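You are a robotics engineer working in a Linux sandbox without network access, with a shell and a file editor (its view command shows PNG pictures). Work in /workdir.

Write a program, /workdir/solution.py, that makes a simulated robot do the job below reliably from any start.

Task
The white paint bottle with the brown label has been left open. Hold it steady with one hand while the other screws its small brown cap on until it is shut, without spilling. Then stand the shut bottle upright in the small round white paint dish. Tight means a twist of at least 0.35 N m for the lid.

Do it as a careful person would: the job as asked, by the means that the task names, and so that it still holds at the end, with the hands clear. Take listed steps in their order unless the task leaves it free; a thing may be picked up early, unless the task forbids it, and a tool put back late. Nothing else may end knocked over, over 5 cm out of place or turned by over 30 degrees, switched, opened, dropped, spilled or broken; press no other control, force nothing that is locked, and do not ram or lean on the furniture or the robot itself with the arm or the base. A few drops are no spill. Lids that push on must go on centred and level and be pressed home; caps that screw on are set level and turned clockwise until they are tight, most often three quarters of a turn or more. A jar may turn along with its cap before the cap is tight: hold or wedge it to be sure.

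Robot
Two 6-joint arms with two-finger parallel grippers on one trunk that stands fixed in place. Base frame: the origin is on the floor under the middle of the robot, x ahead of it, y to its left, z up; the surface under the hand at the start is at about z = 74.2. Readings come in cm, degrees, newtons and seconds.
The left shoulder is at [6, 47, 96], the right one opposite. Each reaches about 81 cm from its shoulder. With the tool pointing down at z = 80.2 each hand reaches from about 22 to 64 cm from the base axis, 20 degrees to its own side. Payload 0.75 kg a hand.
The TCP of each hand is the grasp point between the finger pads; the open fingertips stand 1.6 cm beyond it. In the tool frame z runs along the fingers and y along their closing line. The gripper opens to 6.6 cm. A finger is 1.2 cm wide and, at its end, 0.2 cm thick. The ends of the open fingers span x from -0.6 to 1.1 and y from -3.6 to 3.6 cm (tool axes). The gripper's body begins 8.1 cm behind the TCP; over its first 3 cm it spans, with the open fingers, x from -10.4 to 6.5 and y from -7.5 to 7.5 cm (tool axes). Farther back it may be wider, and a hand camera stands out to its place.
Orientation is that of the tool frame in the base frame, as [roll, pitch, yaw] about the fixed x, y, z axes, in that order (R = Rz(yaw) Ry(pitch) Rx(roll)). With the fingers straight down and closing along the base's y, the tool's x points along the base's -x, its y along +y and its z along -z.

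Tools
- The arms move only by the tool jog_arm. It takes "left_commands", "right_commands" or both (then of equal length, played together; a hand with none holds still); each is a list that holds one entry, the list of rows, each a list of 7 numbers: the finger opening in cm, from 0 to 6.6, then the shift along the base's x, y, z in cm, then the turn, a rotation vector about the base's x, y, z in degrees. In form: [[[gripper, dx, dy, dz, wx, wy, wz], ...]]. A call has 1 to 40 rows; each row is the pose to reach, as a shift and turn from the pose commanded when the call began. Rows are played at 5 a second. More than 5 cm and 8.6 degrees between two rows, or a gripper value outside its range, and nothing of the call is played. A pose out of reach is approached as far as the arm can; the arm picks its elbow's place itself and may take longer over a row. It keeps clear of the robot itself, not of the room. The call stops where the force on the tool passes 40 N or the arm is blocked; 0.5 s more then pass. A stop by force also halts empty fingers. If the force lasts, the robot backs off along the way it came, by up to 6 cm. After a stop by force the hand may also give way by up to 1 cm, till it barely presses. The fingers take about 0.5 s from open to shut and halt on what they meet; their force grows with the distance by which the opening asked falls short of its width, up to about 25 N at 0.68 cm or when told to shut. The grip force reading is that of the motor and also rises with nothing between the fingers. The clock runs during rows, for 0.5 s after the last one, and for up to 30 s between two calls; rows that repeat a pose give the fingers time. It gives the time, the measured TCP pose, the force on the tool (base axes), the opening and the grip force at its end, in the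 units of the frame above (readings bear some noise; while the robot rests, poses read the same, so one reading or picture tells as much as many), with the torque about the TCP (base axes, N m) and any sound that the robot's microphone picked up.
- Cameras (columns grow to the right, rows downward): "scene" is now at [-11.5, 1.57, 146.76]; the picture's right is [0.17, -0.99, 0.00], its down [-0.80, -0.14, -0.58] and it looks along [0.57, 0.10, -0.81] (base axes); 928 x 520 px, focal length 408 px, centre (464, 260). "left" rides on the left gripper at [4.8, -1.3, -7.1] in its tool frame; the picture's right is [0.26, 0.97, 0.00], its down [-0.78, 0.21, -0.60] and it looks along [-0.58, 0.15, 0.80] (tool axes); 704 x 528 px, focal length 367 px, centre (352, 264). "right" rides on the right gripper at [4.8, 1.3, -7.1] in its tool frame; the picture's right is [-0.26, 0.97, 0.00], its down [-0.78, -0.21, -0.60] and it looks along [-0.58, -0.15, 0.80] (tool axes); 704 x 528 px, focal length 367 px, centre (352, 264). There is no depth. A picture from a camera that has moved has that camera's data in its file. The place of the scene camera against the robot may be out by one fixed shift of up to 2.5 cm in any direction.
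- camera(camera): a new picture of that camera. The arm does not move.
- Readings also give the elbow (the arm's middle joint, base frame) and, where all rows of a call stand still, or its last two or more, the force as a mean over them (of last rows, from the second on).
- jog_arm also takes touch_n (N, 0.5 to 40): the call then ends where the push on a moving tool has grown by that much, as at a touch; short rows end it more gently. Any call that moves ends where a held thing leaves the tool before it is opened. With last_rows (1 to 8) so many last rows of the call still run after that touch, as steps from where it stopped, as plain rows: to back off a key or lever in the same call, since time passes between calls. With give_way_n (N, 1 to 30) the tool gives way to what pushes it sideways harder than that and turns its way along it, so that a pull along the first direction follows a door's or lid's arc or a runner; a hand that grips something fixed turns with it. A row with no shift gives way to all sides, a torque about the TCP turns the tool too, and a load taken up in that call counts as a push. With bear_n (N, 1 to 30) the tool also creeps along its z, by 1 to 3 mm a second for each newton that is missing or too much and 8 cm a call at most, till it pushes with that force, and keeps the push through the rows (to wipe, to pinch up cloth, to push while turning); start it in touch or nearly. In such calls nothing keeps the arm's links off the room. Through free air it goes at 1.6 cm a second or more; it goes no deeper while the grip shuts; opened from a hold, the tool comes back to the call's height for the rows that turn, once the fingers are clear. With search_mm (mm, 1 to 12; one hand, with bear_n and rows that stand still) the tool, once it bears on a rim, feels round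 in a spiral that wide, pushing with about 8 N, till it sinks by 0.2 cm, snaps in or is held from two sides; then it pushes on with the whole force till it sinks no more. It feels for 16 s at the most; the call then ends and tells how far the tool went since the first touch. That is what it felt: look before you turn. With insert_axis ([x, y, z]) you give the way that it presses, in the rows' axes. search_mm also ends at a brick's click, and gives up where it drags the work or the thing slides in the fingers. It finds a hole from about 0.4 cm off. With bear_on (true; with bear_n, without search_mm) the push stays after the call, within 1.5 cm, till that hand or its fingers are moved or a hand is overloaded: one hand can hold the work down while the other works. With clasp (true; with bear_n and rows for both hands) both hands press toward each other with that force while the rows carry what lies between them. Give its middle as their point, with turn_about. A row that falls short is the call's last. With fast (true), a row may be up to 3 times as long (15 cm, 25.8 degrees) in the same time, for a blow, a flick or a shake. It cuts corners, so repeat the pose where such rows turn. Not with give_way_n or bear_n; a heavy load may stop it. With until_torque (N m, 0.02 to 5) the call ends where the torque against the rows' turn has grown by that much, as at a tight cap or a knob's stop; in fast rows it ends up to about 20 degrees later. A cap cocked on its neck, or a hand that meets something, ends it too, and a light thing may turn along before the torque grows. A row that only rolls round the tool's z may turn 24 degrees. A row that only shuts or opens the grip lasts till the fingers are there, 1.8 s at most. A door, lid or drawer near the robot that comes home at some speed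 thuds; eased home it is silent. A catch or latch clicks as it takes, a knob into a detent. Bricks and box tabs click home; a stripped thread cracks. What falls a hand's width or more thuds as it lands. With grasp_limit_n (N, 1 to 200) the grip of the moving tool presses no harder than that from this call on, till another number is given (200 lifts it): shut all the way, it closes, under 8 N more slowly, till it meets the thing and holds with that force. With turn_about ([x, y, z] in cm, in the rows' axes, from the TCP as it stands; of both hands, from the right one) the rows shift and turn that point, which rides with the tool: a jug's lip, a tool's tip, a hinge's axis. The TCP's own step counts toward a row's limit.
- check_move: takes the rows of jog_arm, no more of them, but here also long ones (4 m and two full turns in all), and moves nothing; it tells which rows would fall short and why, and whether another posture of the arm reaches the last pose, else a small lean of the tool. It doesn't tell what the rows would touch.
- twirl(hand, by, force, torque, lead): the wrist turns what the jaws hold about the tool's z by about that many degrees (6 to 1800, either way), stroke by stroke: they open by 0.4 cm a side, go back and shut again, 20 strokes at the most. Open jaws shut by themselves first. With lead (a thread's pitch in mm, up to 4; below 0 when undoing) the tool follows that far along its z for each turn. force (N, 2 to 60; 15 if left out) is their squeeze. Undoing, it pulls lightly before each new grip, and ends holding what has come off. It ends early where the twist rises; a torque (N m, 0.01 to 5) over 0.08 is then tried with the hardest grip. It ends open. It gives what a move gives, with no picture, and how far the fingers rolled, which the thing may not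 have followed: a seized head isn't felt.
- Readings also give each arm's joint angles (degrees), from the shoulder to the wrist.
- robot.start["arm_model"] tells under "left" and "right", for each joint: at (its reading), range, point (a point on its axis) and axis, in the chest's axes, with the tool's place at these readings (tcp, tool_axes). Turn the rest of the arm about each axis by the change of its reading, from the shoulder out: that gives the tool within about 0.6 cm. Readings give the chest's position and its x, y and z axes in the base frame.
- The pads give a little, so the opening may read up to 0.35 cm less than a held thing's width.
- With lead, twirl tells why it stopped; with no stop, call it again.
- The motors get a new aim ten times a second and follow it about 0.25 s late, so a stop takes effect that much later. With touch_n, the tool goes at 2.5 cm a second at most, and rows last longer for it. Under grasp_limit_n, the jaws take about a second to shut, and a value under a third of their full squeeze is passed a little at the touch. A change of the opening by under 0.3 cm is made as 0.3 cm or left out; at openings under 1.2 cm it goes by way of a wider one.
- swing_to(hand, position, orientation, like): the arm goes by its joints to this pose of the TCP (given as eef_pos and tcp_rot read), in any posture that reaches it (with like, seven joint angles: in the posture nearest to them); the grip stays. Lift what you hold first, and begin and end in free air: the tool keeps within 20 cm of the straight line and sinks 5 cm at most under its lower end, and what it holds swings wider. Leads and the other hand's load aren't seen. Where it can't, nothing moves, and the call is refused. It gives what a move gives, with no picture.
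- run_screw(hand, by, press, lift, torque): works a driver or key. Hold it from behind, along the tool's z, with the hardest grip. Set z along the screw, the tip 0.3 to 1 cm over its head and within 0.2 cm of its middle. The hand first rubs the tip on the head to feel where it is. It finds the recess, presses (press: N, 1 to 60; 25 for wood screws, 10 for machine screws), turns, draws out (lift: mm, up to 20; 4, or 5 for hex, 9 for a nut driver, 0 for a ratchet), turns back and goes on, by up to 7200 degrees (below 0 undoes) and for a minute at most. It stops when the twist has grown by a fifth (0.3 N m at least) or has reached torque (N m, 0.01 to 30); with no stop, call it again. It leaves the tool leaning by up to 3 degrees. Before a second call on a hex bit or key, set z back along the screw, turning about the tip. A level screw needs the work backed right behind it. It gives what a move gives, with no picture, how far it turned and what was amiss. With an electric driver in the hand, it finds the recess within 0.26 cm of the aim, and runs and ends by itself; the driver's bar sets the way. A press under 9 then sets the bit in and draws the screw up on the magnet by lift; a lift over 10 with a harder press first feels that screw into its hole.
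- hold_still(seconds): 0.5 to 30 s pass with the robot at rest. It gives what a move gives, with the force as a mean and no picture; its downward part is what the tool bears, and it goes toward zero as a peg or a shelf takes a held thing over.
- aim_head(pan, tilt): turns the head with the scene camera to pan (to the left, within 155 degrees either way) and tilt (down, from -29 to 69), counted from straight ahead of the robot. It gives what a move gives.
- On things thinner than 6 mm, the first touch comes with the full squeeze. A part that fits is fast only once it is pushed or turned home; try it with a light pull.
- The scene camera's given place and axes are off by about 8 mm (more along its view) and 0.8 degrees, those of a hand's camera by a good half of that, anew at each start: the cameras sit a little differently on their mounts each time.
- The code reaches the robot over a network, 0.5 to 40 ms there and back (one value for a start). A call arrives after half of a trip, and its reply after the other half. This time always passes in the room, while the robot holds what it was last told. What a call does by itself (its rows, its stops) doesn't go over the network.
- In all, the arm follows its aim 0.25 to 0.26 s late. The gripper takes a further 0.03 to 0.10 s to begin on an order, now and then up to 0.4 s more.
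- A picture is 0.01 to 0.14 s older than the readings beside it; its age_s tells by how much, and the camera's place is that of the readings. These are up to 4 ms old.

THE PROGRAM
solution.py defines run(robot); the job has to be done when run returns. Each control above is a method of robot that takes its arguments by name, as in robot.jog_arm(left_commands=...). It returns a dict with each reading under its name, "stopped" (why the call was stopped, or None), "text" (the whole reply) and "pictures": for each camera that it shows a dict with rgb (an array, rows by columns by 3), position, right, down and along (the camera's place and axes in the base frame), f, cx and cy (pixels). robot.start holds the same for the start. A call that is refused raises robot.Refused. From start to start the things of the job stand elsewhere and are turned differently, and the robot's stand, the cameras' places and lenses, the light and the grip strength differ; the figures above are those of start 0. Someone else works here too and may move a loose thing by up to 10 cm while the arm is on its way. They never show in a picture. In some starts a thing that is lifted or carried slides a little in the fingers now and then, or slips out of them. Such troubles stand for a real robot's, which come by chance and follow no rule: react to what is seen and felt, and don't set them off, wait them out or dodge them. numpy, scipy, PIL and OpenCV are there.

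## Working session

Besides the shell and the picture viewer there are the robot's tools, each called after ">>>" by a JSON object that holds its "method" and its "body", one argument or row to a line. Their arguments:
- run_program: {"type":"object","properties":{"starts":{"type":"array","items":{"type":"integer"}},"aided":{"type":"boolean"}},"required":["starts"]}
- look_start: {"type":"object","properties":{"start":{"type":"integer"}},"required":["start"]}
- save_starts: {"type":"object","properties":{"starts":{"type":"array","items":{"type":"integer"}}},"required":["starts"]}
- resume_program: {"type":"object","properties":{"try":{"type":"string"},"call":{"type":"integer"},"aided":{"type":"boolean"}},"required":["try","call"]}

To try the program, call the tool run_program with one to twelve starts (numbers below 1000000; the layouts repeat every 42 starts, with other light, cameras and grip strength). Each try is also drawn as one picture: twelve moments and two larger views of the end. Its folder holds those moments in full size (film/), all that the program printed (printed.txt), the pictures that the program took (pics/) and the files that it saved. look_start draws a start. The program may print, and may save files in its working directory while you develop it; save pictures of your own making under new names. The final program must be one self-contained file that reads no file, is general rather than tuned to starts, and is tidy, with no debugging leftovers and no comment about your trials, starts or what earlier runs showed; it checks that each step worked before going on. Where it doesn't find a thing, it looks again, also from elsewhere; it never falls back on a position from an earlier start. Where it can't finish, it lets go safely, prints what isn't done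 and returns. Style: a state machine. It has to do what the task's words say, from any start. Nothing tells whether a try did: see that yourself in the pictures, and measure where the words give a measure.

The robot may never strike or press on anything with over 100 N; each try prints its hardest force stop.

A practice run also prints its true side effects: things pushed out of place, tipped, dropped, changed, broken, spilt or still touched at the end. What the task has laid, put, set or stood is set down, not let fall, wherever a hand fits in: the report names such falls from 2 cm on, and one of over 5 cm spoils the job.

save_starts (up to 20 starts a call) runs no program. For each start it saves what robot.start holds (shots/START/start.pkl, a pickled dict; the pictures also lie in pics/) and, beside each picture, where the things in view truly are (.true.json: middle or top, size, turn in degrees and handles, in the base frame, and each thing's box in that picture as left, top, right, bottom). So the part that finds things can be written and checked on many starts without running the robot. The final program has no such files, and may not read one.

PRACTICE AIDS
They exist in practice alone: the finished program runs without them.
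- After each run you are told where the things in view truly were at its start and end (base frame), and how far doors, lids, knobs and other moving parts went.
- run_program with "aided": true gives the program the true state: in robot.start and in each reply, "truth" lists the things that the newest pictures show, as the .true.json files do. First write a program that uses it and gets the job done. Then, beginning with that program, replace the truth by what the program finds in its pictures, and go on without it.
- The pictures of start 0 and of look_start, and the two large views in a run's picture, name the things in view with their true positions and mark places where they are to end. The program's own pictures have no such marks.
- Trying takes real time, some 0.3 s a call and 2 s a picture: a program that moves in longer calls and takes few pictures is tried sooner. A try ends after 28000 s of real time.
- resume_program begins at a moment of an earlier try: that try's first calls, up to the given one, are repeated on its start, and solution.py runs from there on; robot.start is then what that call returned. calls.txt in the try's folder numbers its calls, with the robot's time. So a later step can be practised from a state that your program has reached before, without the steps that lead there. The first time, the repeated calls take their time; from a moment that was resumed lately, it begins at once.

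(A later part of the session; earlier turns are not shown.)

```bash
cd /workdir && cat src/e_job*
```

```text
# ---------------------------------------------------------------- the job

# A grip on the bottle's body: the tool point that lies on the axis, its height on the bottle, the width met there,
# and the radius and heights against that point at which the hand's camera looks for a brown edge, from its white side.
Grip = namedtuple('Grip', 'point height width edge_radius edge_heights')
SIDE_GRIP = Grip(np.array([0, 0, -.7]), 9.8, 5.85, BOTTLE_RADIUS, np.arange(0, -6, -.05))
TOP_GRIP = Grip(np.array([.45, 0, 1.15]), 9., 6.15, RING_RADIUS, np.arange(0, 8, .05))
PINCH = np.array([.45, 0, .6])        # the tool point that lies in the middle of the cap when the bottle is stood up
SIDE_PITCH = 6                        # of the left fingers in the side grip
CAP_PITCHES = 58, 44                  # the left hand's grip on the cap, at its steepest and flattest
TIGHT = .35                           # N m; the wrist's reading adds its own friction to this
LOW_LIFT = 1.                         # how far the carried bottle clears what it passes over
LEG = 6.5                             # how far it is carried between two looks
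LIGHT_GRIP, FULL_GRIP = 10, 200       # N
MAX_SETBACKS = 10
MIDDLE_OF_REACH = np.array([48, 0, TABLE])
SPOTS = grid(np.arange(PLATFORM_FRONT, 70, .5), np.arange(-35, 25, .5), [TABLE])


class Job:
    """The state machine: each state does one step, checks it and names the next."""

    def __init__(self, robot):
        self.rig = Rig(robot)
        self.left, self.right = self.rig.left, self.rig.right
        self.bottle = self.cap = self.dish = MIDDLE_OF_REACH    # where the search for each begins
        self.neck = self.table = None
        self.lying = None             # the bottle's place and axes if it has toppled
        self.held = None              # the cap's place and axes in the left tool frame
        self.cap_is_on = self.cap_is_tight = self.is_done = False
        self.grip = None              # how the bottle was last taken
        self.mark = self.slide = 0.   # the height of its brown edge against the hand then, and its slide since

    def run(self):
        state, setbacks = self.survey, 0
        while state is not None:
            try:
                state = state()
            except Setback as setback:
                print(f'{state.__name__}: {setback}')
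                setbacks += 1
                self.let_go()
                state = self.survey if setbacks < MAX_SETBACKS else None
        if not self.cap_is_tight:
            print('Not done: the cap is not screwed tight.')
        if not self.is_done:
            print('Not done: the bottle does not stand in the dish.')

    # States

    def survey(self):
        """Get the arms out of the way, find the three things and map the free table."""
        for arm in (self.right, self.left):
            arm.swing(arm.solve(arm.home, pitched(75), 0, np.zeros(3), arm.joints()))
        self.rig.call('aim_head', pan=0, tilt=52)
        view = self.rig.scene_view()
        if self.cap_is_tight and self.has_toppled(view):
            return self.stand_up
        before = self.find(BOTTLE, view, self.bottle)
        exact = self.look_at(self.left, BOTTLE, before).place
        self.left.park()
        view = self.rig.scene_view()
        self.bottle = self.find(BOTTLE, view, before)
        shift = min(exact - before, exact - self.bottle, key=np.linalg.norm) * [1, 1, 0]
        if np.linalg.norm(shift) < 4.5:
            self.rig.scene_shift += shift
            view.origin, self.bottle = view.origin + shift, self.bottle + shift
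        self.cap_is_on = locate(view, CAP, self.bottle + SEATED * UP, 2, 0) is not None
        self.cap_is_tight &= self.cap_is_on
        view.blank_out(hull_of(BOTTLE, self.bottle))
        self.dish = self.find(DISH, view, self.dish)
        things = [(DISH, self.dish), (BOTTLE, self.bottle)]
        if not self.cap_is_on:
            self.cap = self.find(CAP, view, self.cap)
            things.append((CAP, self.cap))
        self.table = FreeTable(view, self.rig.room, things)
        return self.stand_in_dish if self.cap_is_tight else self.bring_bottle

    def bring_bottle(self):
        """Move the bottle to a spot where both hands can work on it."""
        spot = self.work_spot()
        if level_distance(spot, self.bottle) > 1:
            is_far_from_left = not self.left.reaches(self.bottle + SIDE_GRIP.height * UP, SIDE_PITCH, 51.6)
            if is_far_from_left and self.right.reaches(self.bottle + (BOTTLE_HEIGHT + 4) * UP, 70):
                arm = self.right
                self.take_from_above(spot)
            else:
                arm = self.left
                self.take_bottle()
            self.follow_dish_and_cap()
            spot = self.work_spot()
            corner, lift = self.way_to(spot, arm)
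            self.carry(arm, [corner, spot], lift)
            self.set_down(arm, 0)
            self.release(arm)
            self.bottle = spot
            if arm is self.right:
                arm.park()
        return self.hold_bottle if self.cap_is_on else self.fetch_cap

    def fetch_cap(self):
        left = self.left
        self.cap = self.look_at(left, CAP, self.cap).place
        above_neck = self.bottle + (BOTTLE_HEIGHT + 5) * UP
        pitch = min(left.steepest_pitch(self.cap + CAP_HEIGHT * UP, *CAP_PITCHES),
                    left.steepest_pitch(above_neck, *CAP_PITCHES, stretch=54))
        for distance, spread in ((9, 12), (2.5, 3)):
            if self.blocks_cap(self.bottle, 0):
                raise Setback('the bottle stands too near the cap')
            left.move(left.stand_off(self.cap + .6 * UP, distance + 1.5, pitch), pitched(pitch), within=.4)
            self.cap = self.see(left, CAP, self.cap, spread, level=distance > 5).place
        left.move(self.cap + .45 * UP, pitched(pitch), offset=FINGER_CORNER, step=.6, within=.12)
        self.take(left, 2 * CAP_RADIUS, is_heavy=False)
        return self.set_cap

    def set_cap(self):
        """Line the cap up with the neck in two views at right angles, and lower it on."""
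        left, right = self.left, self.right
        tcp, axes = left.pose()
        self.held = Fit(axes.T @ (self.cap - tcp), axes.T, 0, 0)
        left.rise(TABLE + BOTTLE_HEIGHT + 5.5, step=1.5)
        self.follow_cap(left.camera.look())
        right.travel(right.stand_off(self.bottle + (BOTTLE_HEIGHT + 3) * UP, 15, 0), 55)
        self.bottle = self.see(right, BOTTLE, self.bottle, 12, level=True).place
        self.neck = at_height(self.bottle, TABLE)
        above_neck = self.neck + (BOTTLE_HEIGHT + 2.5) * UP
        left.move(left.stand_off(above_neck, 2.5, 0), offset=self.held.place, step=1.5, within=.3)
        view = left.camera.look(level=True)
        self.follow_neck(view, self.follow_cap(view), 3)
        for _ in range(12):
            self.line_up()
            if self.lower_cap(.45) > .25 and self.lower_cap(1.05) > .55:
                break
            left.nudge(at_height(left.point(self.held.place), self.neck[2] + BOTTLE_HEIGHT + .7), self.held.place, [1])
        else:
            raise Setback('the cap does not go on the neck')
        self.release(left)
        self.cap_is_on = self.cap_height(right.camera.look()) < SEATED + .4
        if not self.cap_is_on:
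            raise Setback('the cap did not stay on the neck')
        right.park()
        return self.hold_bottle

    def line_up(self):
        """Bring the cap level and centred just over the mouth."""
        left = self.left
        for _ in range(8):
            error = self.cap_against_neck()
            tcp, axes = left.pose()
            cap = tcp + axes @ self.held.place
            gap = max(error[2] / 2.5, .4)
            slant = (cap[2] - left.shoulder[2]) / level_distance(cap, left.shoulder)    # of the shoulder's arc down
            shift = gap * (UP - slant * heading(left.shoulder, cap)) - error
            if np.linalg.norm(shift * [1, 1, .25]) < .06 and angle_between(axes @ self.held.axes[:, 2], UP) < 2:
                return
            left.move(cap + shift, self.held.axes[:, 2], offset=self.held.place, step=.5, within=.045)

    def lower_cap(self, depth):
        """Lower the cap by the shoulder alone, which keeps it best in line; gives how far it has gone over the neck."""
        left, mouth = self.left, self.neck[2] + BOTTLE_HEIGHT
        for attempt in range(2):
            cap = left.point(self.held.place)
            if attempt == 0 or mouth - cap[2] < .6 * depth:
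                left.nudge(at_height(cap, mouth - depth), self.held.place, [1], learn=False)
        return -self.cap_against_neck()[2]

    def hold_bottle(self):
        self.take_bottle()
        if not self.right.reaches(self.bottle + (BOTTLE_HEIGHT + 3) * UP, 90, FULL_STRETCH):
            raise Setback('the bottle is out of the right hand\'s reach')
        return self.screw_cap

    def screw_cap(self):
        """Turn the cap clockwise, stroke by stroke, until it feels tight, and see that it has gone down the neck."""
        left, right = self.left, self.right
        self.centre_on_neck(90)
        self.shut_on(right, 2 * CAP_RADIUS)
        right.bear_down(.8)
        for _ in range(6):
            feels_tight = self.stroke()
            right.grip(4.4)
            right.roll_by(-right.joints()[5])
            if feels_tight:
                break
            self.shut_on(right, 2 * CAP_RADIUS)
        else:
            raise Setback('the cap does not come tight')
        self.release(right)
        self.release(left)
        left.move(left.stand_off(self.bottle + 14.5 * UP, 12, 0), pitched(33))
        self.cap_is_tight = self.cap_height(left.camera.look()) < (SEATED + SHUT) / 2
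        if not self.cap_is_tight:
            raise Setback('the cap is not seen to have gone down the neck')
        return self.stand_in_dish

    def stroke(self):
        """One stroke of the wrist, in small steps once the cap resists; gives whether it has come tight."""
        twists, turned = [0.], 0
        while turned < (140 if twists[-1] < .2 else 190):
            step = 20 if twists[-1] < .2 else 6
            self.right.roll_by(step)
            turned += step
            twists.append(abs(self.right.read('torque')[2]))
            if twists[-1] > TIGHT + .27 or min(twists[-5:]) > TIGHT + .12:
                return True
        return False

    def stand_in_dish(self):
        """The right hand carries the bottle while the left hand's camera watches."""
        left, right = self.left, self.right
        beyond_bottle = level_distance(self.dish, left.shoulder) - level_distance(self.bottle, left.shoulder)
        self.aim_at(left, DISH, left.stand_off(self.dish, max(beyond_bottle - 7, 0), 0), 34)
        self.follow_dish(left.camera.look(level=True), self.bottle)
        if level_distance(self.bottle, self.dish) < 2 and self.stands_upright_in_dish():
            return self.finish
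        self.take_from_above(self.dish)
        place = self.bottle
        while self.follow_dish(left.camera.look(), place):
            way = level_distance(place, self.dish) - BOTTLE_RADIUS - DISH_RADIUS - 2
            if way < 2:
                break
            place = place + min(way, LEG) * heading(place, self.dish)
            self.carry(right, [place], LOW_LIFT)
        self.carry(right, [self.dish], DISH_HEIGHT + LOW_LIFT)
        for tolerance in (.3, .3, .45, .6, .7):
            error = self.bottle_against_dish(self.carried_place(right))
            if np.linalg.norm(error) < tolerance:
                break
            self.hover(right, self.carried_place(right) - error, DISH_HEIGHT + LOW_LIFT, .15)
        else:
            raise Setback('the bottle does not come to hang over the dish')
        self.set_down(right, DISH_FLOOR)
        self.release(right)
        right.park()
        if not self.stands_upright_in_dish():
            raise Setback('the bottle does not stand upright in the dish')
        return self.finish

    def stand_up(self):
        """Pinch the toppled bottle lightly by its cap and swing it upright about its foot."""
        arm = min((self.right, self.left), key=self.awkwardness)
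        cap, along, up = self.reach_for_lying_cap(arm)
        spot = at_height(cap - 12.5 * along, TABLE)
        if level_distance(spot, self.dish) < BOTTLE_RADIUS + DISH_RADIUS:
            raise Setback('the dish leaves no room to stand the bottle up')
        arm.limit_grip(LIGHT_GRIP)
        try:
            self.shut_on(arm, 2 * CAP_RADIUS + .25)
            for back, height in ((0, 10.5), (6, 13.2), (11.8, 13.2)):
                arm.move(cap - back * along + height * UP, up, offset=PINCH, step=.7)
            arm.grip(OPEN)
        finally:
            arm.limit_grip(FULL_GRIP)
        self.release(arm)
        arm.park()
        self.bottle = spot
        if locate(self.rig.scene_view(), BOTTLE, spot, 12, 0) is None:
            raise Setback('the bottle has not come upright')
        return self.survey

    def finish(self):
        self.is_done = True
        self.left.park()
        return None

    # Looking

    def see(self, arm, model, near, spread, level=False):
        view = arm.camera.look(level)
        if model is CAP or model is DISH:
            view.blank_out(hull_of(BOTTLE, self.bottle, .3))
        fit = locate(view, model, near, spread)
        if fit is None:
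            raise Setback(f'the {arm.side} camera does not see the {model.name} where it was')
        return fit

    def aim_at(self, arm, model, place, distance):
        arm.travel(arm.stand_off(arm.stand_off(at_height(place, TABLE), model.radius + 3, 0), distance, 60), 60)

    def look_at(self, arm, model, near, distance=30):
        """Find a thing with a hand's camera from above all things, wherever it may have been moved meanwhile."""
        self.aim_at(arm, model, near, distance)
        return self.see(arm, model, near, 15, level=True)

    def find(self, model, scene, near):
        """The place of a thing on the table, from the head camera or else from the hands' cameras."""
        fit = locate(scene, model, at_height(near, TABLE), 36, 0)
        if fit is not None:
            return scene.slide_to(fit.place, TABLE, model.mark)
        for arm, x, y in ((self.left, *near[:2]), (self.left, 57, 12), (self.right, 50, 0), (self.left, 34, -15)):
            try:
                return at_height(self.look_at(arm, model, np.array([x, y, TABLE]), 36).place, TABLE)
            except Setback:
                continue
            finally:
                arm.park()
        raise Setback(f'the {model.name} is not found')

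    def has_toppled(self, scene):
        """Whether the head camera sees the bottle lying rather than standing."""
        stands = locate(scene, BOTTLE, at_height(self.bottle, TABLE), 36, 0) is not None
        self.lying = None if stands else locate_lying(scene, self.bottle, 25)
        return self.lying is not None

    def follow_cap(self, view):
        """Find the cap in the left fingers, where it may have slid or turned."""
< truncated lines 308-346 >
...)):
            bottle = locate(view, BOTTLE, near, 3)
            dish = bottle and self.follow_dish(view, bottle.place, spread)
            if dish:
                sight = bottle.place + BOTTLE.mark * UP - view.origin
                offset = view.slide_to(bottle.place, near[2], BOTTLE.mark) - view.slide_to(dish.place, TABLE, DISH.mark)
                weight = (dish.count / 55) ** 2
                equations += list(weight * np.column_stack([np.eye(2), -sight[:2] / sight[2], offset[:2]]))
        if len(equations) == 1:
            raise Setback('the bottle is not seen at the dish')
        equations = np.array(equations)
        return np.linalg.lstsq(equations[:, :3], equations[:, 3], rcond=None)[0] * [1, 1, 0]

    def follow_dish(self, view, bottle, spread=12):
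        """Find the dish again, as far as the bottle leaves it in sight; None if it is not seen."""
        view.blank_out(hull_of(BOTTLE, bottle, .2))
        dish = locate(view, DISH, self.dish, spread)
        if dish is not None:
            self.dish = view.slide_to(dish.place, TABLE, DISH.mark)
        return dish

    def follow_dish_and_cap(self):
        """Find the dish and the loose cap again from the head, as far as the arms leave them in sight."""
        view = self.rig.scene_view()
        self.follow_dish(view, self.bottle)
        cap = None if self.cap_is_on else locate(view, CAP, self.cap, 12, 0)
        if cap is not None:
            self.cap = view.slide_to(cap.place, TABLE, CAP.mark)

    def stands_upright_in_dish(self):
        """Whether the cap is seen straight above the label, and the label over the middle of the dish."""
        view, place = self.left.camera.look(), at_height(self.dish, TABLE + DISH_FLOOR)
        bottle = locate(view, BOTTLE, place, 2.5)
        cap = bottle and locate(view, CAP, bottle.place + SEATED * UP, 1)
        return cap is not None and np.linalg.norm(self.bottle_against_dish(place)) < 1.3

    def brown_edge_height(self, arm):
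        """The height of the label's or the neck ring's edge against the hand that holds the bottle."""
        view, axis, heights = arm.camera.look(), arm.point(self.grip.point), self.grip.edge_heights
        front = axis + self.grip.edge_radius * round_axis(view.origin - axis, np.linspace(-35, 35, 29))
        pixels = view.project(front + heights[:, None, None] * UP)
        redness = np.ma.array(sample(view.redness, pixels), mask=sample(view.clear, pixels) < 1)
        steps = np.ma.median(redness[6:] - redness[:-6], axis=1).filled(0)
        return heights[3 + (steps > .4 * steps.max()).argmax()] if steps.max() > .07 else heights.min()

    def cap_height(self, view):
        """How high the cap's lower edge is on the bottle in a near view; infinite if no cap is seen there."""
        bottle = locate(view, BOTTLE, self.bottle, 2.5)
        cap = bottle and fit_outline(view, crown_outline, bottle.place + SEATED * UP, np.eye(3), (.1, .1, .6), .01)
        return cap.place[2] - bottle.place[2] if cap and cap.share > .2 else np.inf

    # Planning

    def blocks_cap(self, places, margin):
        """Whether a bottle at these places is in the way of the left hand as it takes the cap."""
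        ahead, offsets = heading(self.left.shoulder, self.cap), places - self.cap
        return (np.abs(offsets @ np.cross(UP, ahead)) < 11 + margin) & (offsets @ ahead < 8.3 + margin)

    def awkwardness(self, arm):
        """How far a hand has to lean to reach the lying bottle's cap; leaning along its closing line counts most."""
        along = self.lying.axes[:, 2]
        cap = self.lying.place + SHUT * along
        twist = np.radians(arm.twist_for(cap, along))
        return (level_distance(cap, arm.shoulder) - 55) * (.3 + abs(np.sin(twist)))

    def in_the_way(self):
        return [(DISH, self.dish)] + ([] if self.cap_is_on else [(CAP, self.cap)])

    def is_free(self, place):
        """Whether the bottle could be stood on the bare table here."""
        return self.table.room_at(place) > BOTTLE_RADIUS - 1 and all(
            level_distance(place, other) > BOTTLE_RADIUS + model.radius + 1 for model, other in self.in_the_way())

    def lift_for(self, start, spots):
        """How high the bottle has to be carried on the straight way to each spot."""
        way = np.linspace(start, spots, 20)
        lift = np.full(way.shape[1:-1], LOW_LIFT)
        for model, place in self.in_the_way():
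            margin = min(BOTTLE_RADIUS + model.radius + 1.5, level_distance(start, place) - .1)
            lift = np.maximum(lift, (level_distance(way, place).min(axis=0) < margin) * (model.height + LOW_LIFT))
        return lift

    def from_platform(self, spots):
        """How far the left hand keeps from the robot's platform as it holds the bottle at each spot."""
        ahead = heading(self.left.shoulder, spots)
        return spots[:, 0] - 11 * ahead[:, 0] - 7.5 * np.abs(ahead[:, 1]) - PLATFORM_FRONT - .5

    def way_to(self, spot, arm):
        """A corner by which the bottle goes round the other things where there is room, and the lift for that way."""
        pitch = np.degrees(np.arcsin(-arm.hold.up[2]))
        is_reached = arm.reaches(SPOTS + arm.hold.tcp - self.bottle + LOW_LIFT * UP, pitch)
        corners = SPOTS[is_reached & (self.table.room_at(SPOTS) > BOTTLE_RADIUS - 1) & (self.from_platform(SPOTS) > 0)]
        corners = np.vstack([(self.bottle + spot) / 2, corners])
        lifts = np.maximum(self.lift_for(self.bottle, corners), self.lift_for(spot, corners))
        best = (20 * lifts + level_distance(corners, self.bottle) + level_distance(corners, spot)).argmin()
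        return corners[best], lifts[best]

    def work_spot(self):
        """The nearest free spot where the left hand can cap and hold the bottle and the right one stands over it."""
        spots = np.vstack([at_height(self.bottle, TABLE), SPOTS[level_distance(SPOTS, self.bottle) > 2.5]])
        from_left, from_right = (level_distance(spots, arm.shoulder) for arm in (self.left, self.right))
        margins = np.array([55.5 - from_right, from_right - 36, 71.5 - from_left, from_left - 50,
                            self.from_platform(spots),
                            level_distance(spots, self.dish) - BOTTLE_RADIUS - DISH_RADIUS - 1,
                            self.table.room_at(spots) - BOTTLE_RADIUS])
        margins[-2:, 0] = np.maximum(margins[-2:, 0], 1.5)
        allowed = (margins > 0).all(axis=0)
        if not self.cap_is_on:
            allowed &= ~self.blocks_cap(spots, 1.5)
        if not allowed.any():
            raise Setback('there is no free spot that both hands reach')
        cost = (np.clip(2.5 - margins, 0, None) ** 2).sum(axis=0) + 2 * self.lift_for(self.bottle, spots)
        cost += .05 * level_distance(spots, self.bottle) + .5 * np.clip(from_left - 62, 0, None)
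        cost[0] -= 6
        return spots[np.where(allowed, cost, np.inf).argmin()]

    # Handling

    def shut_on(self, arm, width):
        if abs(arm.grip(0) - width + .25) > .45:
            raise Setback(f'the {arm.side} fingers missed their hold')

    def take(self, arm, width, is_heavy=True):
        tcp, axes = arm.pose()
        self.shut_on(arm, width)
        arm.hold, self.slide = Hold(tcp, axes.T @ UP, arm.gap(), is_heavy), 0.

    def take_bottle(self):
        """The left hand closes round the bottle's body."""
        left = self.left
        self.bottle = self.look_at(left, BOTTLE, self.bottle).place
        for back, height, pitch, spread in ((12, 14.5, 33, 12), (4.5, SIDE_GRIP.height + 1.5, SIDE_PITCH, 2.5)):
            left.move(left.stand_off(self.bottle + height * UP, back, 0), pitched(pitch), within=.3)
            self.bottle = self.see(left, BOTTLE, self.bottle, spread, level=True).place
        left.move(self.bottle + SIDE_GRIP.height * UP, pitched(SIDE_PITCH), offset=SIDE_GRIP.point, step=.7)
        self.close_on_body(left, SIDE_GRIP)

    def centre_on_neck(self, pitch):
        """Bring the open right fingers down beside the cap or the bare neck."""
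        right = self.right
        model, height = (MOUNTED_CAP, SHUT if self.cap_is_tight else SEATED) if self.cap_is_on else (NECK, 0)
        place = self.bottle + height * UP
        if level_distance(right.point(), place) > 3:
            hover_pitch = right.steepest_pitch(at_height(place, SAFE_HEIGHT), pitch, 50)
            right.travel(right.stand_off(at_height(place, SAFE_HEIGHT), 2, 0), hover_pitch)
            place = self.see(right, model, place, 3, level=True).place
        for clearance, within in ((1., .15), (-1.15, .05)):
            above = (model.height + clearance) * UP
            right.move(place + above, pitched(pitch), offset=FINGER_END, step=.7, within=within)
            place = self.see(right, model, place, 2, level=clearance > 0).place
        if level_distance(right.point(FINGER_END), place) > .08:
            right.move(place + above, pitched(pitch), offset=FINGER_END, step=.7, within=within)
        self.bottle = place - height * UP

    def take_from_above(self, goal):
        """The right hand reaches down past the neck and closes on the body, leaning so as to reach the goal too."""
        right, point, highest = self.right, TOP_GRIP.point, TABLE + BOTTLE_HEIGHT + 4
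        pitch = min(right.steepest_pitch(at_height(end, highest), 90, 55) for end in (self.bottle, goal))
        self.centre_on_neck(pitch)
        right.move(self.bottle + 13 * UP, pitched(pitch), offset=point, step=.7, within=.07)
        right.move(self.bottle + TOP_GRIP.height * UP, pitched(pitch), offset=point, step=.5)
        if right.point(point)[2] > self.bottle[2] + TOP_GRIP.height + 1:
            raise Setback('the right fingers do not get past the bottle\'s shoulder')
        self.close_on_body(right, TOP_GRIP)

    def reach_for_lying_cap(self, arm):
        """Bring the open fingers down beside the cap; gives its middle, the way it points and the hand's 'up'."""
        middle = self.lying.place + BOTTLE_HEIGHT / 2 * self.lying.axes[:, 2]
        self.aim_at(arm, SHUT_BOTTLE, middle, 27)
        lying = locate_lying(arm.camera.look(level=True), middle, 12)
        if lying is None:
            raise Setback(f'the {arm.side} camera does not see the toppled bottle')
        axis, along = lying.axes[:, 2], heading(lying.place, lying.place + lying.axes[:, 2])
        cap = lying.place + (SHUT + CAP_HEIGHT / 2) * axis
        pitch, twist = arm.steepest_pitch(cap + 11 * UP, 90, 66), arm.twist_for(cap, along)
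        arm.roll, up = twist * arm.roll_axis[2], turn([0, 0, -twist]) @ pitched(pitch)
        arm.move(arm.stand_off(cap, 15, pitch), up, offset=PINCH)
        arm.move(arm.stand_off(cap, 5, pitch), up, offset=PINCH, step=1., within=.3)
        near = locate(arm.camera.look(), CAP, cap - CAP_HEIGHT / 2 * axis, 2.5, axes=lying.axes)
        if near is None:
            raise Setback(f'the {arm.side} camera does not see the cap of the toppled bottle')
        cap = near.place + CAP_HEIGHT / 2 * axis
        arm.move(cap, up, offset=PINCH, step=.7, within=.2)
        return cap, along, up

    def close_on_body(self, arm, grip):
        self.take(arm, grip.width)
        self.bottle, self.grip = at_height(self.bottle, TABLE), grip
        self.mark = self.brown_edge_height(arm)

    def carried_place(self, arm):
        return self.bottle + arm.point() - arm.hold.tcp - self.slide * UP

    def carry(self, arm, way, lift):
        """Raise the bottle this far off the table and carry it past these places, in short legs."""
        way = [self.carried_place(arm), *way]
        legs = [np.linspace(a, b, int(level_distance(a, b) / (LEG + .5)) + 2)[1:] for a, b in zip(way, way[1:])]
        for stop in np.vstack([way[0], *legs]):
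            self.hover(arm, stop, lift, .5)
            if self.slide > 1 and self.is_free(stop):
                raise Setback('the bottle slides in the fingers')

    def hover(self, arm, place, lift, within):
        """Bring the bottle to hang this high over a place, and see whether it has slid in the fingers."""
        target = at_height(place, TABLE + lift + self.slide) + arm.hold.tcp - self.bottle
        for _ in range(4):
            if arm.point()[2] < target[2] - .3:
                arm.move(at_height(arm.point(), target[2]), arm.hold.up, step=.5)
        if level_distance(arm.point(), target) > within:
            arm.move(target, arm.hold.up, step=.8, within=within)
        slide = self.mark - self.brown_edge_height(arm)
        self.slide = np.clip(slide, 0, 2.8)
        if slide > 3.5:
            raise Setback('the bottle hangs askew in the fingers')

    def set_down(self, arm, rise):
        """Lower the load till it stands, `rise` higher than where it was taken."""
        place = at_height(arm.point(), min(arm.hold.tcp[2] + rise + self.slide, arm.point()[2]))
        for press, tolerance in ((.7, .4), (1.3, .9)):
            arm.move(place - press * UP, arm.hold.up, step=.4, learn=False)
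            if arm.point()[2] < place[2] + tolerance:
                return
        raise Setback('the load meets something before it is down')

    def release(self, arm):
        """Open the fingers a little, draw them away slowly, and only then open them wide."""
        arm.hold = None
        arm.grip(arm.opening or min(arm.gap() + 1, OPEN))
        tcp, axes = arm.pose()
        arm.move(arm.within_reach(tcp - 4.5 * axes[:, 2] + UP), step=.4)
        arm.grip(OPEN)

    def back_away(self, arm):
        """Open the hanging fingers wide and draw them off sideways, so that neither can hook under the cap."""
        arm.hold = None
        arm.grip(OPEN)
        tcp, axes = arm.pose()
        arm.move(arm.within_reach(at_height(tcp + 6 * axes[:, 0], max(tcp[2], TABLE + 16))), step=.6)

    def put_down(self, arm):
        """Stand the bottle on the free table under it; else put the load back where it was taken."""
        if arm.hold is None:
            return
        start, up, _, is_bottle = arm.hold
        if level_distance(arm.point(), start) > 1.5 and not (is_bottle and self.is_free(self.carried_place(arm))):
            over = DISH_HEIGHT + LOW_LIFT + self.slide if is_bottle else BOTTLE_HEIGHT + 4
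            arm.move(at_height(arm.point(), start[2] + over), up, step=.7)
            arm.move(start + over * UP, up, step=1., within=.3)
        self.set_down(arm, 0)

    def let_go(self):
        """Put down whatever is held and draw both hands away."""
        for arm, withdraw in ((self.right, self.back_away), (self.left, self.release)):
            try_twice(self.put_down, arm)
            if arm.opening < OPEN or arm.point()[2] < SAFE_HEIGHT - 3:
                try_twice(withdraw, arm)
            try_twice(Arm.park, arm)


def try_twice(step, arm):
    for _ in range(2):
        try:
            return step(arm)
        except Setback as setback:
            print(f'{step.__name__}: {setback}')


def run(robot):
    Job(robot).run()
```

```bash
cd /workdir && sed -n 300,350p src/e_job.py; cat src/a_head.py
```

```text
    def has_toppled(self, scene):
        """Whether the head camera sees the bottle lying rather than standing."""
        stands = locate(scene, BOTTLE, at_height(self.bottle, TABLE), 36, 0) is not None
        self.lying = None if stands else locate_lying(scene, self.bottle, 25)
        return self.lying is not None

    def follow_cap(self, view):
        """Find the cap in the left fingers, where it may have slid or turned."""
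        tcp, axes = self.left.pose()
        place, frame = tcp + axes @ self.held.place, turn(turn_of(axes @ self.held.axes) * [1, 1, 0])
        cap = fit_outline(view, cap_outline, place, frame, .3, (5, 5, .01), (8, 4, 3, 2))
        if cap.share < .5:
            cap = locate(view, CAP, place, 1, tilt=10)
        if cap is None or self.left.read('finger_gap') < 2:
            raise Setback('the cap is no longer in the fingers')
        self.held = Fit(axes.T @ (cap.place - tcp), axes.T @ cap.axes, cap.share, cap.count)
        return cap

    def follow_neck(self, view, cap, spread):
        view.blank_out(hull_of(CAP, cap.place))
        neck = locate(view, NECK, self.neck, spread)
        if neck is None:
            raise Setback('the bottle\'s neck is not seen under the cap')
        self.neck = neck.place

    def cap_against_neck(self):
        """The offset of the held cap from the bottle's mouth."""
        front, side = self.left.camera.look(), self.right.camera.look()
        cap = self.follow_cap(front)
        if cap.place[2] > self.neck[2] + BOTTLE_HEIGHT + .1:
            self.follow_neck(front, cap, 1.5)
        bottle = locate(side, BOTTLE, self.bottle, 2)
        offset = cap.place - self.neck
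        if bottle is not None:
            sideways = unit(np.cross(UP, bottle.place - side.origin))
            slack = .02 + .3 * np.abs(sideways + UP)
            beside = fit_outline(side, cap_outline, bottle.place + offset, cap.axes, slack, .01, (4, 3, 2))
            if beside.count >= 20:
                across = np.array([unit(np.cross(UP, self.neck - front.origin)), sideways, UP])
                seen = across[0] @ offset, sideways @ (beside.place - bottle.place), offset[2]
                offset = np.linalg.solve(across, seen)
        return offset - BOTTLE_HEIGHT * UP

    def bottle_against_dish(self, near):
        """The level offset of the bottle from the dish, where the head's and the left hand's lines of sight cross."""
        equations = [[0, 0, .2, 0]]    # for the offset in x and y, and for the error of the height given
        for view, spread in ((self.left.camera.look(), 12), (self.rig.scene_view(), 3)):
            bottle = locate(view, BOTTLE, near, 3)
            dish = bottle and self.follow_dish(view, bottle.place, spread)
            if dish:
                sight = bottle.place + BOTTLE.mark * UP - view.origin
"""Screw the cap on the paint bottle and stand the bottle in the paint dish.

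One hand brings the bottle to a spot that both arms reach. The left hand sets the cap on the neck
and then holds the bottle while the right one screws the cap tight. The right hand takes the shut
bottle by its body, from above, and stands it in the dish. All things are found in pictures, and
every grasp is steered by the camera of the hand that makes it. When a step fails, the hands put
down what they hold and the job goes on from a new survey of the table.

Lengths are in cm and angles in degrees, in the base frame unless a name says otherwise.
"""
from collections import namedtuple
from contextlib import suppress

import cv2
import numpy as np
from scipy.ndimage import map_coordinates
from scipy.optimize import least_squares
from scipy.spatial.transform import Rotation

UP = np.array([0., 0., 1.])
TABLE = 74.2

BOTTLE_RADIUS, BOTTLE_HEIGHT = 3.17, 16.8
CAP_RADIUS, CAP_HEIGHT = 1.7, 1.6
DISH_RADIUS, DISH_HEIGHT, DISH_FLOOR = 4.96, 2.3, .4

OPEN = 6.6
WRIST_TO_TCP = 20.
EASY_STRETCH, FULL_STRETCH = 58.5, 59.8    # from the shoulder to the wrist
FINGER_END, FINGER_CORNER = np.array([0, 0, 1.15]), np.array([.96, 0, 1.15])    # in the tool frame
SAFE_HEIGHT = TABLE + 26
PLATFORM_FRONT = 18.


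class Setback(Exception):
    """A step did not work; it may be tried again."""


# ---------------------------------------------------------------- geometry

def unit(vector):
    return vector / np.maximum(np.linalg.norm(vector, axis=-1, keepdims=True), 1e-9)


def turn(rotation_vector):
    return cv2.Rodrigues(np.radians(np.asarray(rotation_vector, float)))[0]


def turn_of(matrix):
    return Rotation.from_matrix(matrix).as_rotvec(degrees=True)


def axes_of(roll_pitch_yaw):
    roll, pitch, yaw = roll_pitch_yaw
    return turn([0, 0, yaw]) @ turn([0, pitch, 0]) @ turn([roll, 0, 0])


def squared_up(columns):
    """The rotation matrix nearest to three rounded axes."""
    left, _, right = np.linalg.svd(np.column_stack(columns))
    return left @ right


def at_height(point, z):
    return np.array([point[0], point[1], z], float)


def level_distance(a, b):
    return np.linalg.norm(np.asarray(a)[..., :2] - np.asarray(b)[..., :2], axis=-1)


def heading(start, end):
    """The level direction from one point to another."""
    return unit((end - start) * [1, 1, 0])


def angle_between(a, b):
    return np.degrees(np.arccos(np.clip(unit(a) @ unit(b), -1, 1)))


def pitched(pitch):
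    """Where 'up' lies in the tool frame when the fingers point this far below level."""
    return np.array([-np.cos(np.radians(pitch)), 0., -np.sin(np.radians(pitch))])
```

```bash
cd /workdir && cat src/c_arm.py src/d_rig.py
```

```text
# ---------------------------------------------------------------- arms

Hold = namedtuple('Hold', 'tcp up gap is_heavy')    # how a hand stood when it took its load


class Arm:
    """One arm. Poses are a tool point, the direction of 'up' in the tool frame and the wrist's roll."""

    JOINTS = [0, 1, 3, 4, 5, 6]
    # Through sag and friction a joint rests off its command: by the first row after a rise, the second after a fall.
    RESTS = np.array([[-.17, .25, 0, -.15, -.1, -.25], [.13, 2.2, .8, .15, .35, .2]])
    LOAD_SAG = np.array([0, 1.1, .2, 0, 0, 0])

    def __init__(self, rig, side):
        self.rig, self.side = rig, side
        model, chest = rig.readings['arm_model'][side], np.array(rig.readings['chest position'])
        self.model_joints = np.array(model['at'])[self.JOINTS]
        self.pivots = np.array(model['point'])[self.JOINTS] + chest
        self.hinges = unit(np.array(model['axis'], float)[self.JOINTS])
        self.model_tcp = np.array(model['tcp']) + chest
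        self.model_axes = squared_up(model['tool_axes'])
        self.shoulder = self.pivots[1]
        self.roll_axis = np.round(self.hinges[5] @ self.model_axes)
        self.sightings, self.joint_errors, self.skew = [], np.zeros(6), np.eye(3)
        self.home = np.array([28, .65 * self.shoulder[1], SAFE_HEIGHT + 6])
        self.opening, self.roll, self.hold = OPEN, 0., None
        self.aim, self.aim_is_known = self.joints(), False
        self.rising, self.falling = self.RESTS
        self.camera = HandCamera(self)

    def read(self, name):
        return np.array(self.rig.readings[f'{self.side}_{name}'], float)

    def forward(self, joints):
        """The TCP and the tool's axes as the motors tell them."""
        rotation, shift = np.eye(3), np.zeros(3)
        for hinge, pivot, angle in zip(self.hinges, self.pivots, joints - self.model_joints):
            step = turn(hinge * angle)
            shift = shift + rotation @ (pivot - step @ pivot)
            rotation = rotation @ step
        return rotation @ self.model_tcp + shift, rotation @ self.model_axes

    def pose(self, joints=None):
        """The TCP and the tool's axes as they truly lie."""
        tcp, axes = self.forward((self.joints() if joints is None else joints) + self.joint_errors)
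        return tcp, axes @ self.skew

    def learn_axes(self, true_axes):
        """Explain the measured axes by errors of the joint readings that hardly move the TCP of a hanging hand."""
        self.sightings.append((self.joints(), true_axes))

        def misfit(errors):
            leans = [turn_of(self.forward(joints + errors)[1] @ axes.T) for joints, axes in self.sightings]
            drift = self.forward(self.model_joints + errors)[0] - self.model_tcp
            return np.r_[np.ravel(leans) / len(leans) ** .5, 2 * drift, .2 * errors]
        self.joint_errors = newton(misfit, self.joint_errors, steps=3)
        self.skew = self.forward(self.joints() + self.joint_errors)[1].T @ true_axes

    def joints(self):
        """The joint readings, refined by the finer reading of the tool's pose."""
        rough = self.read('joint angles')[self.JOINTS]
        tcp, axes = self.read('eef_pos'), axes_of(self.read('tcp_rot'))

        def misfit(joints):
            point, frame = self.forward(joints)
            return np.r_[5 * (point - tcp), .7 * turn_of(frame @ axes.T), joints - rough]
        return newton(misfit, rough, steps=1)

    def point(self, offset=(0, 0, 0)):
        tcp, axes = self.pose()
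        return tcp + axes @ offset

    def solve(self, target, up, roll, offset, seed):
        """Joints for a pose; the heading is left free, so that the forearm hardly has to roll."""
        def misfit(joints):
            tcp, axes = self.pose(joints)
            return np.r_[tcp + axes @ offset - target, 30 * (axes.T @ UP - up),
                         .015 * joints[3], .005 * (joints[5] - roll)]
        joints = newton(misfit, seed, steps=12)
        if np.linalg.norm(misfit(joints)[:3]) > .1 or joints[2] < 20:
            raise Setback(f'the {self.side} arm does not reach {np.round(target)}')
        return joints

    def swing(self, joints):
        """Go to a posture by the robot's own planning, which also makes the commanded pose known."""
        tcp, axes = self.forward(joints)
        self.rig.call('swing_to', hand=self.side, position=tcp.tolist(), like=np.insert(joints, 2, 0).tolist(),
                      orientation=Rotation.from_matrix(axes).as_euler('xyz', degrees=True).tolist())
        self.aim, self.aim_is_known = joints, True

    def play(self, commands, openings=()):
        openings = [*openings] + [self.opening] * (len(commands) - len(openings))
        for first in range(0, len(commands), 40):
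            batch = commands[first:first + 40]
            tcp, axes = self.forward(self.aim)
            rows = [[opening, *(point - tcp).tolist(), *turn_of(frame @ axes.T).tolist()]
                    for opening, (point, frame) in zip(openings[first:], map(self.forward, batch))]
            reply = self.rig.call('jog_arm', **{f'{self.side}_commands': [rows]})
            self.aim = self.joints() if reply['stopped'] else batch[-1]
            if reply['stopped'] or 'out of reach' in reply['text']:
                self.aim_is_known = False
            if self.hold and self.gap() < self.hold.gap - .5:
                self.hold = None
                raise Setback(f'the {self.side} fingers have lost their hold')
            if reply['stopped']:
                raise Setback(f'the {self.side} arm was stopped: {reply["stopped"]}')
            if np.linalg.norm(self.read('eef_pos') - self.forward(self.aim)[0]) > 6:
                self.aim = self.joints() - (self.rising + self.falling) / 2
                raise Setback(f'the {self.side} arm fell short of its aim')

    def follow(self, path, learn=True):
        """Run through joint positions, leading each joint by its sag and friction."""
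        start = last = self.joints()
        way, middle, commands = np.zeros(6), (self.rising + self.falling) / 2, []
        for joints in path:
            moving = np.abs(joints - last) > .02
            way, last = np.where(moving, np.sign(joints - last), way), np.where(moving, joints, last)
            commands.append(joints - np.select([way > 0, way < 0], [self.rising, self.falling], middle))
        commands = np.array(commands + commands[-1:] * 2 + [path[-1] - middle])
        if self.hold and self.hold.is_heavy:
            commands -= self.LOAD_SAG
        lead_in = np.linspace(self.aim, commands[0], int(np.abs(commands[0] - self.aim).max() / 2.5) + 2)[1:-1]
        self.play([*lead_in, *commands])
        if learn:
            error = np.clip(self.joints() - path[-1], -1.5, 1.5) * [.3, .6, .5, .25, .25, .25]
            rests = np.array([self.rising, self.falling]) + error * np.where([way > 0, way < 0], 1, .4)
            self.rising, falling = np.clip(rests, self.RESTS - 1.5, self.RESTS + 1.5)
            self.falling = np.maximum(falling, self.rising + .15)

    def glide(self, target, up, offset, step, learn):
        joints, roll = self.joints(), self.roll
        tcp, axes = self.pose(joints)
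        start, start_up, start_roll = tcp + axes @ offset, axes.T @ UP, joints[5]
        rows = max(np.linalg.norm(target - start) / step, angle_between(up, start_up) / 3) + abs(roll - start_roll) / 6
        path = []
        for share in (1 - np.cos(np.linspace(0, np.pi, int(1.5 * rows) + 2)[1:])) / 2:
            joints = self.solve(start + share * (target - start), unit(start_up + share * (up - start_up)),
                                start_roll + share * (roll - start_roll), offset, joints)
            path.append(joints)
        self.follow(path, learn)

    def nudge(self, target, offset, free=(0, 1, 4), learn=True):
        """Make a short move by these joints alone, while friction holds the others."""
        start, picks = self.joints(), np.eye(6)[list(free)]

        def misfit(change):
            tcp, axes = self.pose(start + change @ picks)
            return tcp + axes @ offset - target
        change = newton(misfit, np.zeros(len(free)), steps=3) @ picks
        self.follow(np.linspace(start, start + change, int(np.abs(change).max() / .3) + 2)[1:], learn)

    def move(self, target, up=None, offset=(0, 0, 0), step=2., within=None, learn=True):
        """Bring a point of the tool to the target in a straight line; with `within`, correct until it is that near."""
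        offset = np.asarray(offset, float)
        up = self.pose()[1].T @ UP if up is None else up
        for attempt in range(9 if within else 1):
            error = np.linalg.norm((self.point(offset) - target) * [1, 1, .3])
            if attempt > 0 and error < within:
                return
            is_aligned = angle_between(self.pose()[1].T @ UP, up) < 1.2 and abs(self.joints()[5] - self.roll) < 5
            if within and error < .3 and is_aligned and up[2] < -.5:
                self.nudge(target, offset)
            else:
                self.glide(target, up, offset, step, learn)

    def within_reach(self, target):
        """The target, drawn in as far as the arm is too short to get there without turning the hand."""
        wrist = target - WRIST_TO_TCP * self.pose()[1][:, 2] - self.shoulder
        excess = np.hypot(*wrist[:2]) - np.sqrt(EASY_STRETCH ** 2 - wrist[2] ** 2)
        return self.stand_off(target, max(excess, 0), 0)

    def rise(self, height, step=2.):
        self.move(self.within_reach(at_height(self.point(), height)), step=step)

    def travel(self, target, pitch):
        """Go to a pose by way of a height at which the hand passes over everything on the table."""
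        if self.point()[2] < SAFE_HEIGHT - 2:
            self.rise(SAFE_HEIGHT)
        self.roll = 0.
        self.move(at_height(target, max(target[2], SAFE_HEIGHT)), pitched(pitch), step=3)
        if not self.aim_is_known:
            with suppress(Setback):
                self.swing(self.aim)
        if target[2] < SAFE_HEIGHT:
            self.move(target, pitched(pitch))

    def park(self):
        if np.linalg.norm(self.point() - self.home) > 3:
            self.travel(self.home, 75)
        if self.opening < OPEN:
            self.grip(OPEN)

    def stand_off(self, point, distance, pitch):
        """Where the TCP is when the fingers point at something from this distance."""
        ahead = heading(self.shoulder, point)
        return point - distance * (np.cos(np.radians(pitch)) * ahead - np.sin(np.radians(pitch)) * UP)

    def reaches(self, point, pitch, stretch=EASY_STRETCH):
        return np.linalg.norm(self.stand_off(point, WRIST_TO_TCP, pitch) - self.shoulder, axis=-1) < stretch

    def steepest_pitch(self, point, steepest, flattest, stretch=EASY_STRETCH):
        """The steepest pitch of the fingers in this range at which the arm gets to the point within this stretch."""
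        if not self.reaches(point, flattest, FULL_STRETCH):
            raise Setback(f'the {self.side} arm does not reach {np.round(point)}')
        return next((pitch for pitch in range(steepest, flattest, -1) if self.reaches(point, pitch, stretch)), flattest)

    def bear_down(self, angle):
        """Aim the shoulder this far below where it rests, so that the hand pushes down lightly."""
        self.play([self.joints() - self.RESTS.mean(axis=0) + [0, angle, 0, 0, 0, 0]])

    def roll_by(self, angle):
        """Turn the wrist alone, clockwise as seen from the arm."""
        steps = np.linspace(0, angle, int(abs(angle) / 7) + 2)[1:, None]
        self.play(list(self.aim + steps * [0, 0, 0, 0, 0, self.roll_axis[2]]))

    def twist_for(self, point, along):
        """The clockwise roll at which fingers that hang over a point close across this direction."""
        ahead = heading(self.shoulder, point)
        return (np.degrees(np.arctan2(np.cross(along, ahead)[2], along @ ahead)) + 90) % 180 - 90

    def limit_grip(self, force):
        self.rig.call('jog_arm', grasp_limit_n=force, **{f'{self.side}_commands': [[[self.opening] + [0] * 6]]})

    def gap(self):
        return min(float(self.read('finger_gap')), OPEN)

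    def grip(self, opening):
        """Open or shut the fingers gently; gives the gap that they come to."""
        self.opening, end = float(opening), max(opening, 2.)
        way = np.linspace(self.gap(), end, int(abs(end - self.gap()) / .4) + 1)[1:]
        self.play([self.aim] * (len(way) + 3), way.tolist())
        return self.gap()


def newton(misfit, start, steps):
    """Least squares for a small, nearly linear problem."""
    values = np.array(start, float)
    for _ in range(steps):
        error = misfit(values)
        slopes = np.column_stack([(misfit(values + nudge) - error) / 1e-3 for nudge in 1e-3 * np.eye(len(values))])
        change = np.linalg.lstsq(slopes, -error, rcond=None)[0]
        values += change / max(1, np.abs(change).max() / 15)
        if np.abs(change).max() < 2e-3:
            break
    return values


def camera_axes(picture):
    return squared_up([picture['right'], picture['down'], picture['along']])


class HandCamera:
    """Finds its own place on the hand from the fingers, and the hand's true lean from the room's edges."""

    def __init__(self, arm):
        self.arm = arm
        picture, axes = arm.rig.readings['pictures'][arm.side], axes_of(arm.read('tcp_rot'))
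        self.given = axes.T @ (picture['position'] - arm.read('eef_pos')), axes.T @ camera_axes(picture)
        self.offset, self.axes = self.given
        self.open_finger_pictures = [picture['rgb']]
        self.merit = .58

    def calibrate(self, picture):
        """Fit the fingers' edges in this picture and in the mean of all so far, where the backgrounds blur away."""
        self.open_finger_pictures.append(picture['rgb'])
        outline, across = finger_outline(OPEN), np.arange(-1.2, 1.21, .08)
        shifts = grid(across, across, np.arange(-3, 3.01, .15)) @ self.given[1].T
        for rgb in (picture['rgb'], np.mean(self.open_finger_pictures, axis=0).astype(np.uint8)):
            view = View({**picture, 'rgb': rgb}, *self.given)
            normals = project_outline(view, outline, np.zeros(3), np.eye(3))[1]
            pixels, light = view.project(shifts[:, None] + outline.points), cv2.GaussianBlur(view.light, (0, 0), 2)
            contrast = np.clip(sample(light, pixels + 3 * normals) - sample(light, pixels - 3 * normals), -.2, .7)
            for shift in best_apart(shifts, contrast.mean(axis=1), 4, .45):
                fit = fit_outline(view, lambda eye: outline, shift, np.eye(3), 1, .25, (6, 3, 2))
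                # A finger's inner facets look like the outline of a nearer finger, so the farther fit is favoured.
                merit = fit.share - (fit.place @ self.given[1] - [0, 0, 2]) ** 2 @ [.05, .05, .01]
                if merit > self.merit:
                    self.offset, self.axes = fit.axes.T @ (self.given[0] - fit.place), fit.axes.T @ self.given[1]
                    self.merit = merit

    def look(self, level=False):
        """A new view; with `level`, one that is wide enough to measure the hand's lean in."""
        arm = self.arm
        picture = arm.rig.call('camera', camera=arm.side)['pictures'][arm.side]
        gap = arm.gap()
        if gap > OPEN - .1 and self.merit < .91 and len(self.open_finger_pictures) < 7:
            self.calibrate(picture)
        tcp, axes = arm.pose()
        view = View(picture, tcp + axes @ self.offset, axes @ self.axes)
        for side in (-1, 1):
            view.blank_out(tcp + finger_hull(gap, side) @ axes.T)
        if level:
            reach, slack = (3, 1.2) if arm.sightings else (9, 4.)
            guesses = grid(*[np.arange(-reach, reach + 1.)] * 3)
            arm.learn_axes(turn(room_turn(view, arm.rig.room, guesses, slack)) @ axes)
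            tcp, axes = arm.pose()
            view.origin, view.axes = tcp + axes @ self.offset, axes @ self.axes
        return view


class Rig:
    """The robot with its latest readings, its arms and its head camera."""

    def __init__(self, robot):
        self.robot, self.readings = robot, dict(robot.start)
        self.left, self.right = Arm(self, 'left'), Arm(self, 'right')
        self.room = None
        self.scene_shift = np.zeros(3)

    def call(self, name, **arguments):
        try:
            reply = getattr(self.robot, name)(**arguments)
        except self.robot.Refused as refusal:
            raise Setback(f'{name} was refused: {refusal}') from refusal
        self.readings.update(reply)
        return reply

    def scene_view(self):
        picture = self.call('camera', camera='scene')['pictures']['scene']
        view = View(picture, picture['position'] + self.scene_shift, camera_axes(picture))
        if self.room is None:
            correction = room_turn(view, np.eye(3), grid([0], [0], np.arange(-45., 45)), np.array([1, 1, 100]))
            self.room = turn([0, 0, -turn_of(turn(correction))[2]])
        view.axes = turn(room_turn(view, self.room, [np.zeros(3)], 1.)) @ view.axes
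        return view


class FreeTable:
    """The rectangle of plain table top round the things, square to the room."""

    def __init__(self, view, room, things):
        self.room = room
        marks = np.arange(-100, 100, .5)
        pixels = view.project(grid(marks, marks, [TABLE]) @ room.T)
        for model, place in things:
            view.blank_out(hull_of(model, place, 1))
        light = np.ma.array(sample(view.light, pixels), mask=sample(view.clear, pixels) < .5).reshape(len(marks), -1)
        places = np.array([place for _, place in things]) @ room
        self.low, self.high = places.min(axis=0)[:2] - 3, places.max(axis=0)[:2] + 3
        among = [(marks >= low) & (marks <= high) for low, high in zip(self.low, self.high)]
        top = np.ma.median(light[among[1]][:, among[0]])
        profiles = np.ma.median(light[among[1]], axis=0), np.ma.median(light[:, among[0]], axis=1)
        for axis, profile in enumerate(profiles):
            other = marks[np.abs(profile.filled(top) / top - 1) > .13]
            self.low[axis] = other[other < places[:, axis].min()].max(initial=self.low[axis] - 25)
            self.high[axis] = other[other > places[:, axis].max()].min(initial=self.high[axis] + 25)

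    def room_at(self, points):
        """How far inside the rectangle the points lie."""
        local = (points @ self.room)[..., :2]
        return np.minimum(local - self.low, self.high - local).min(axis=-1)
```

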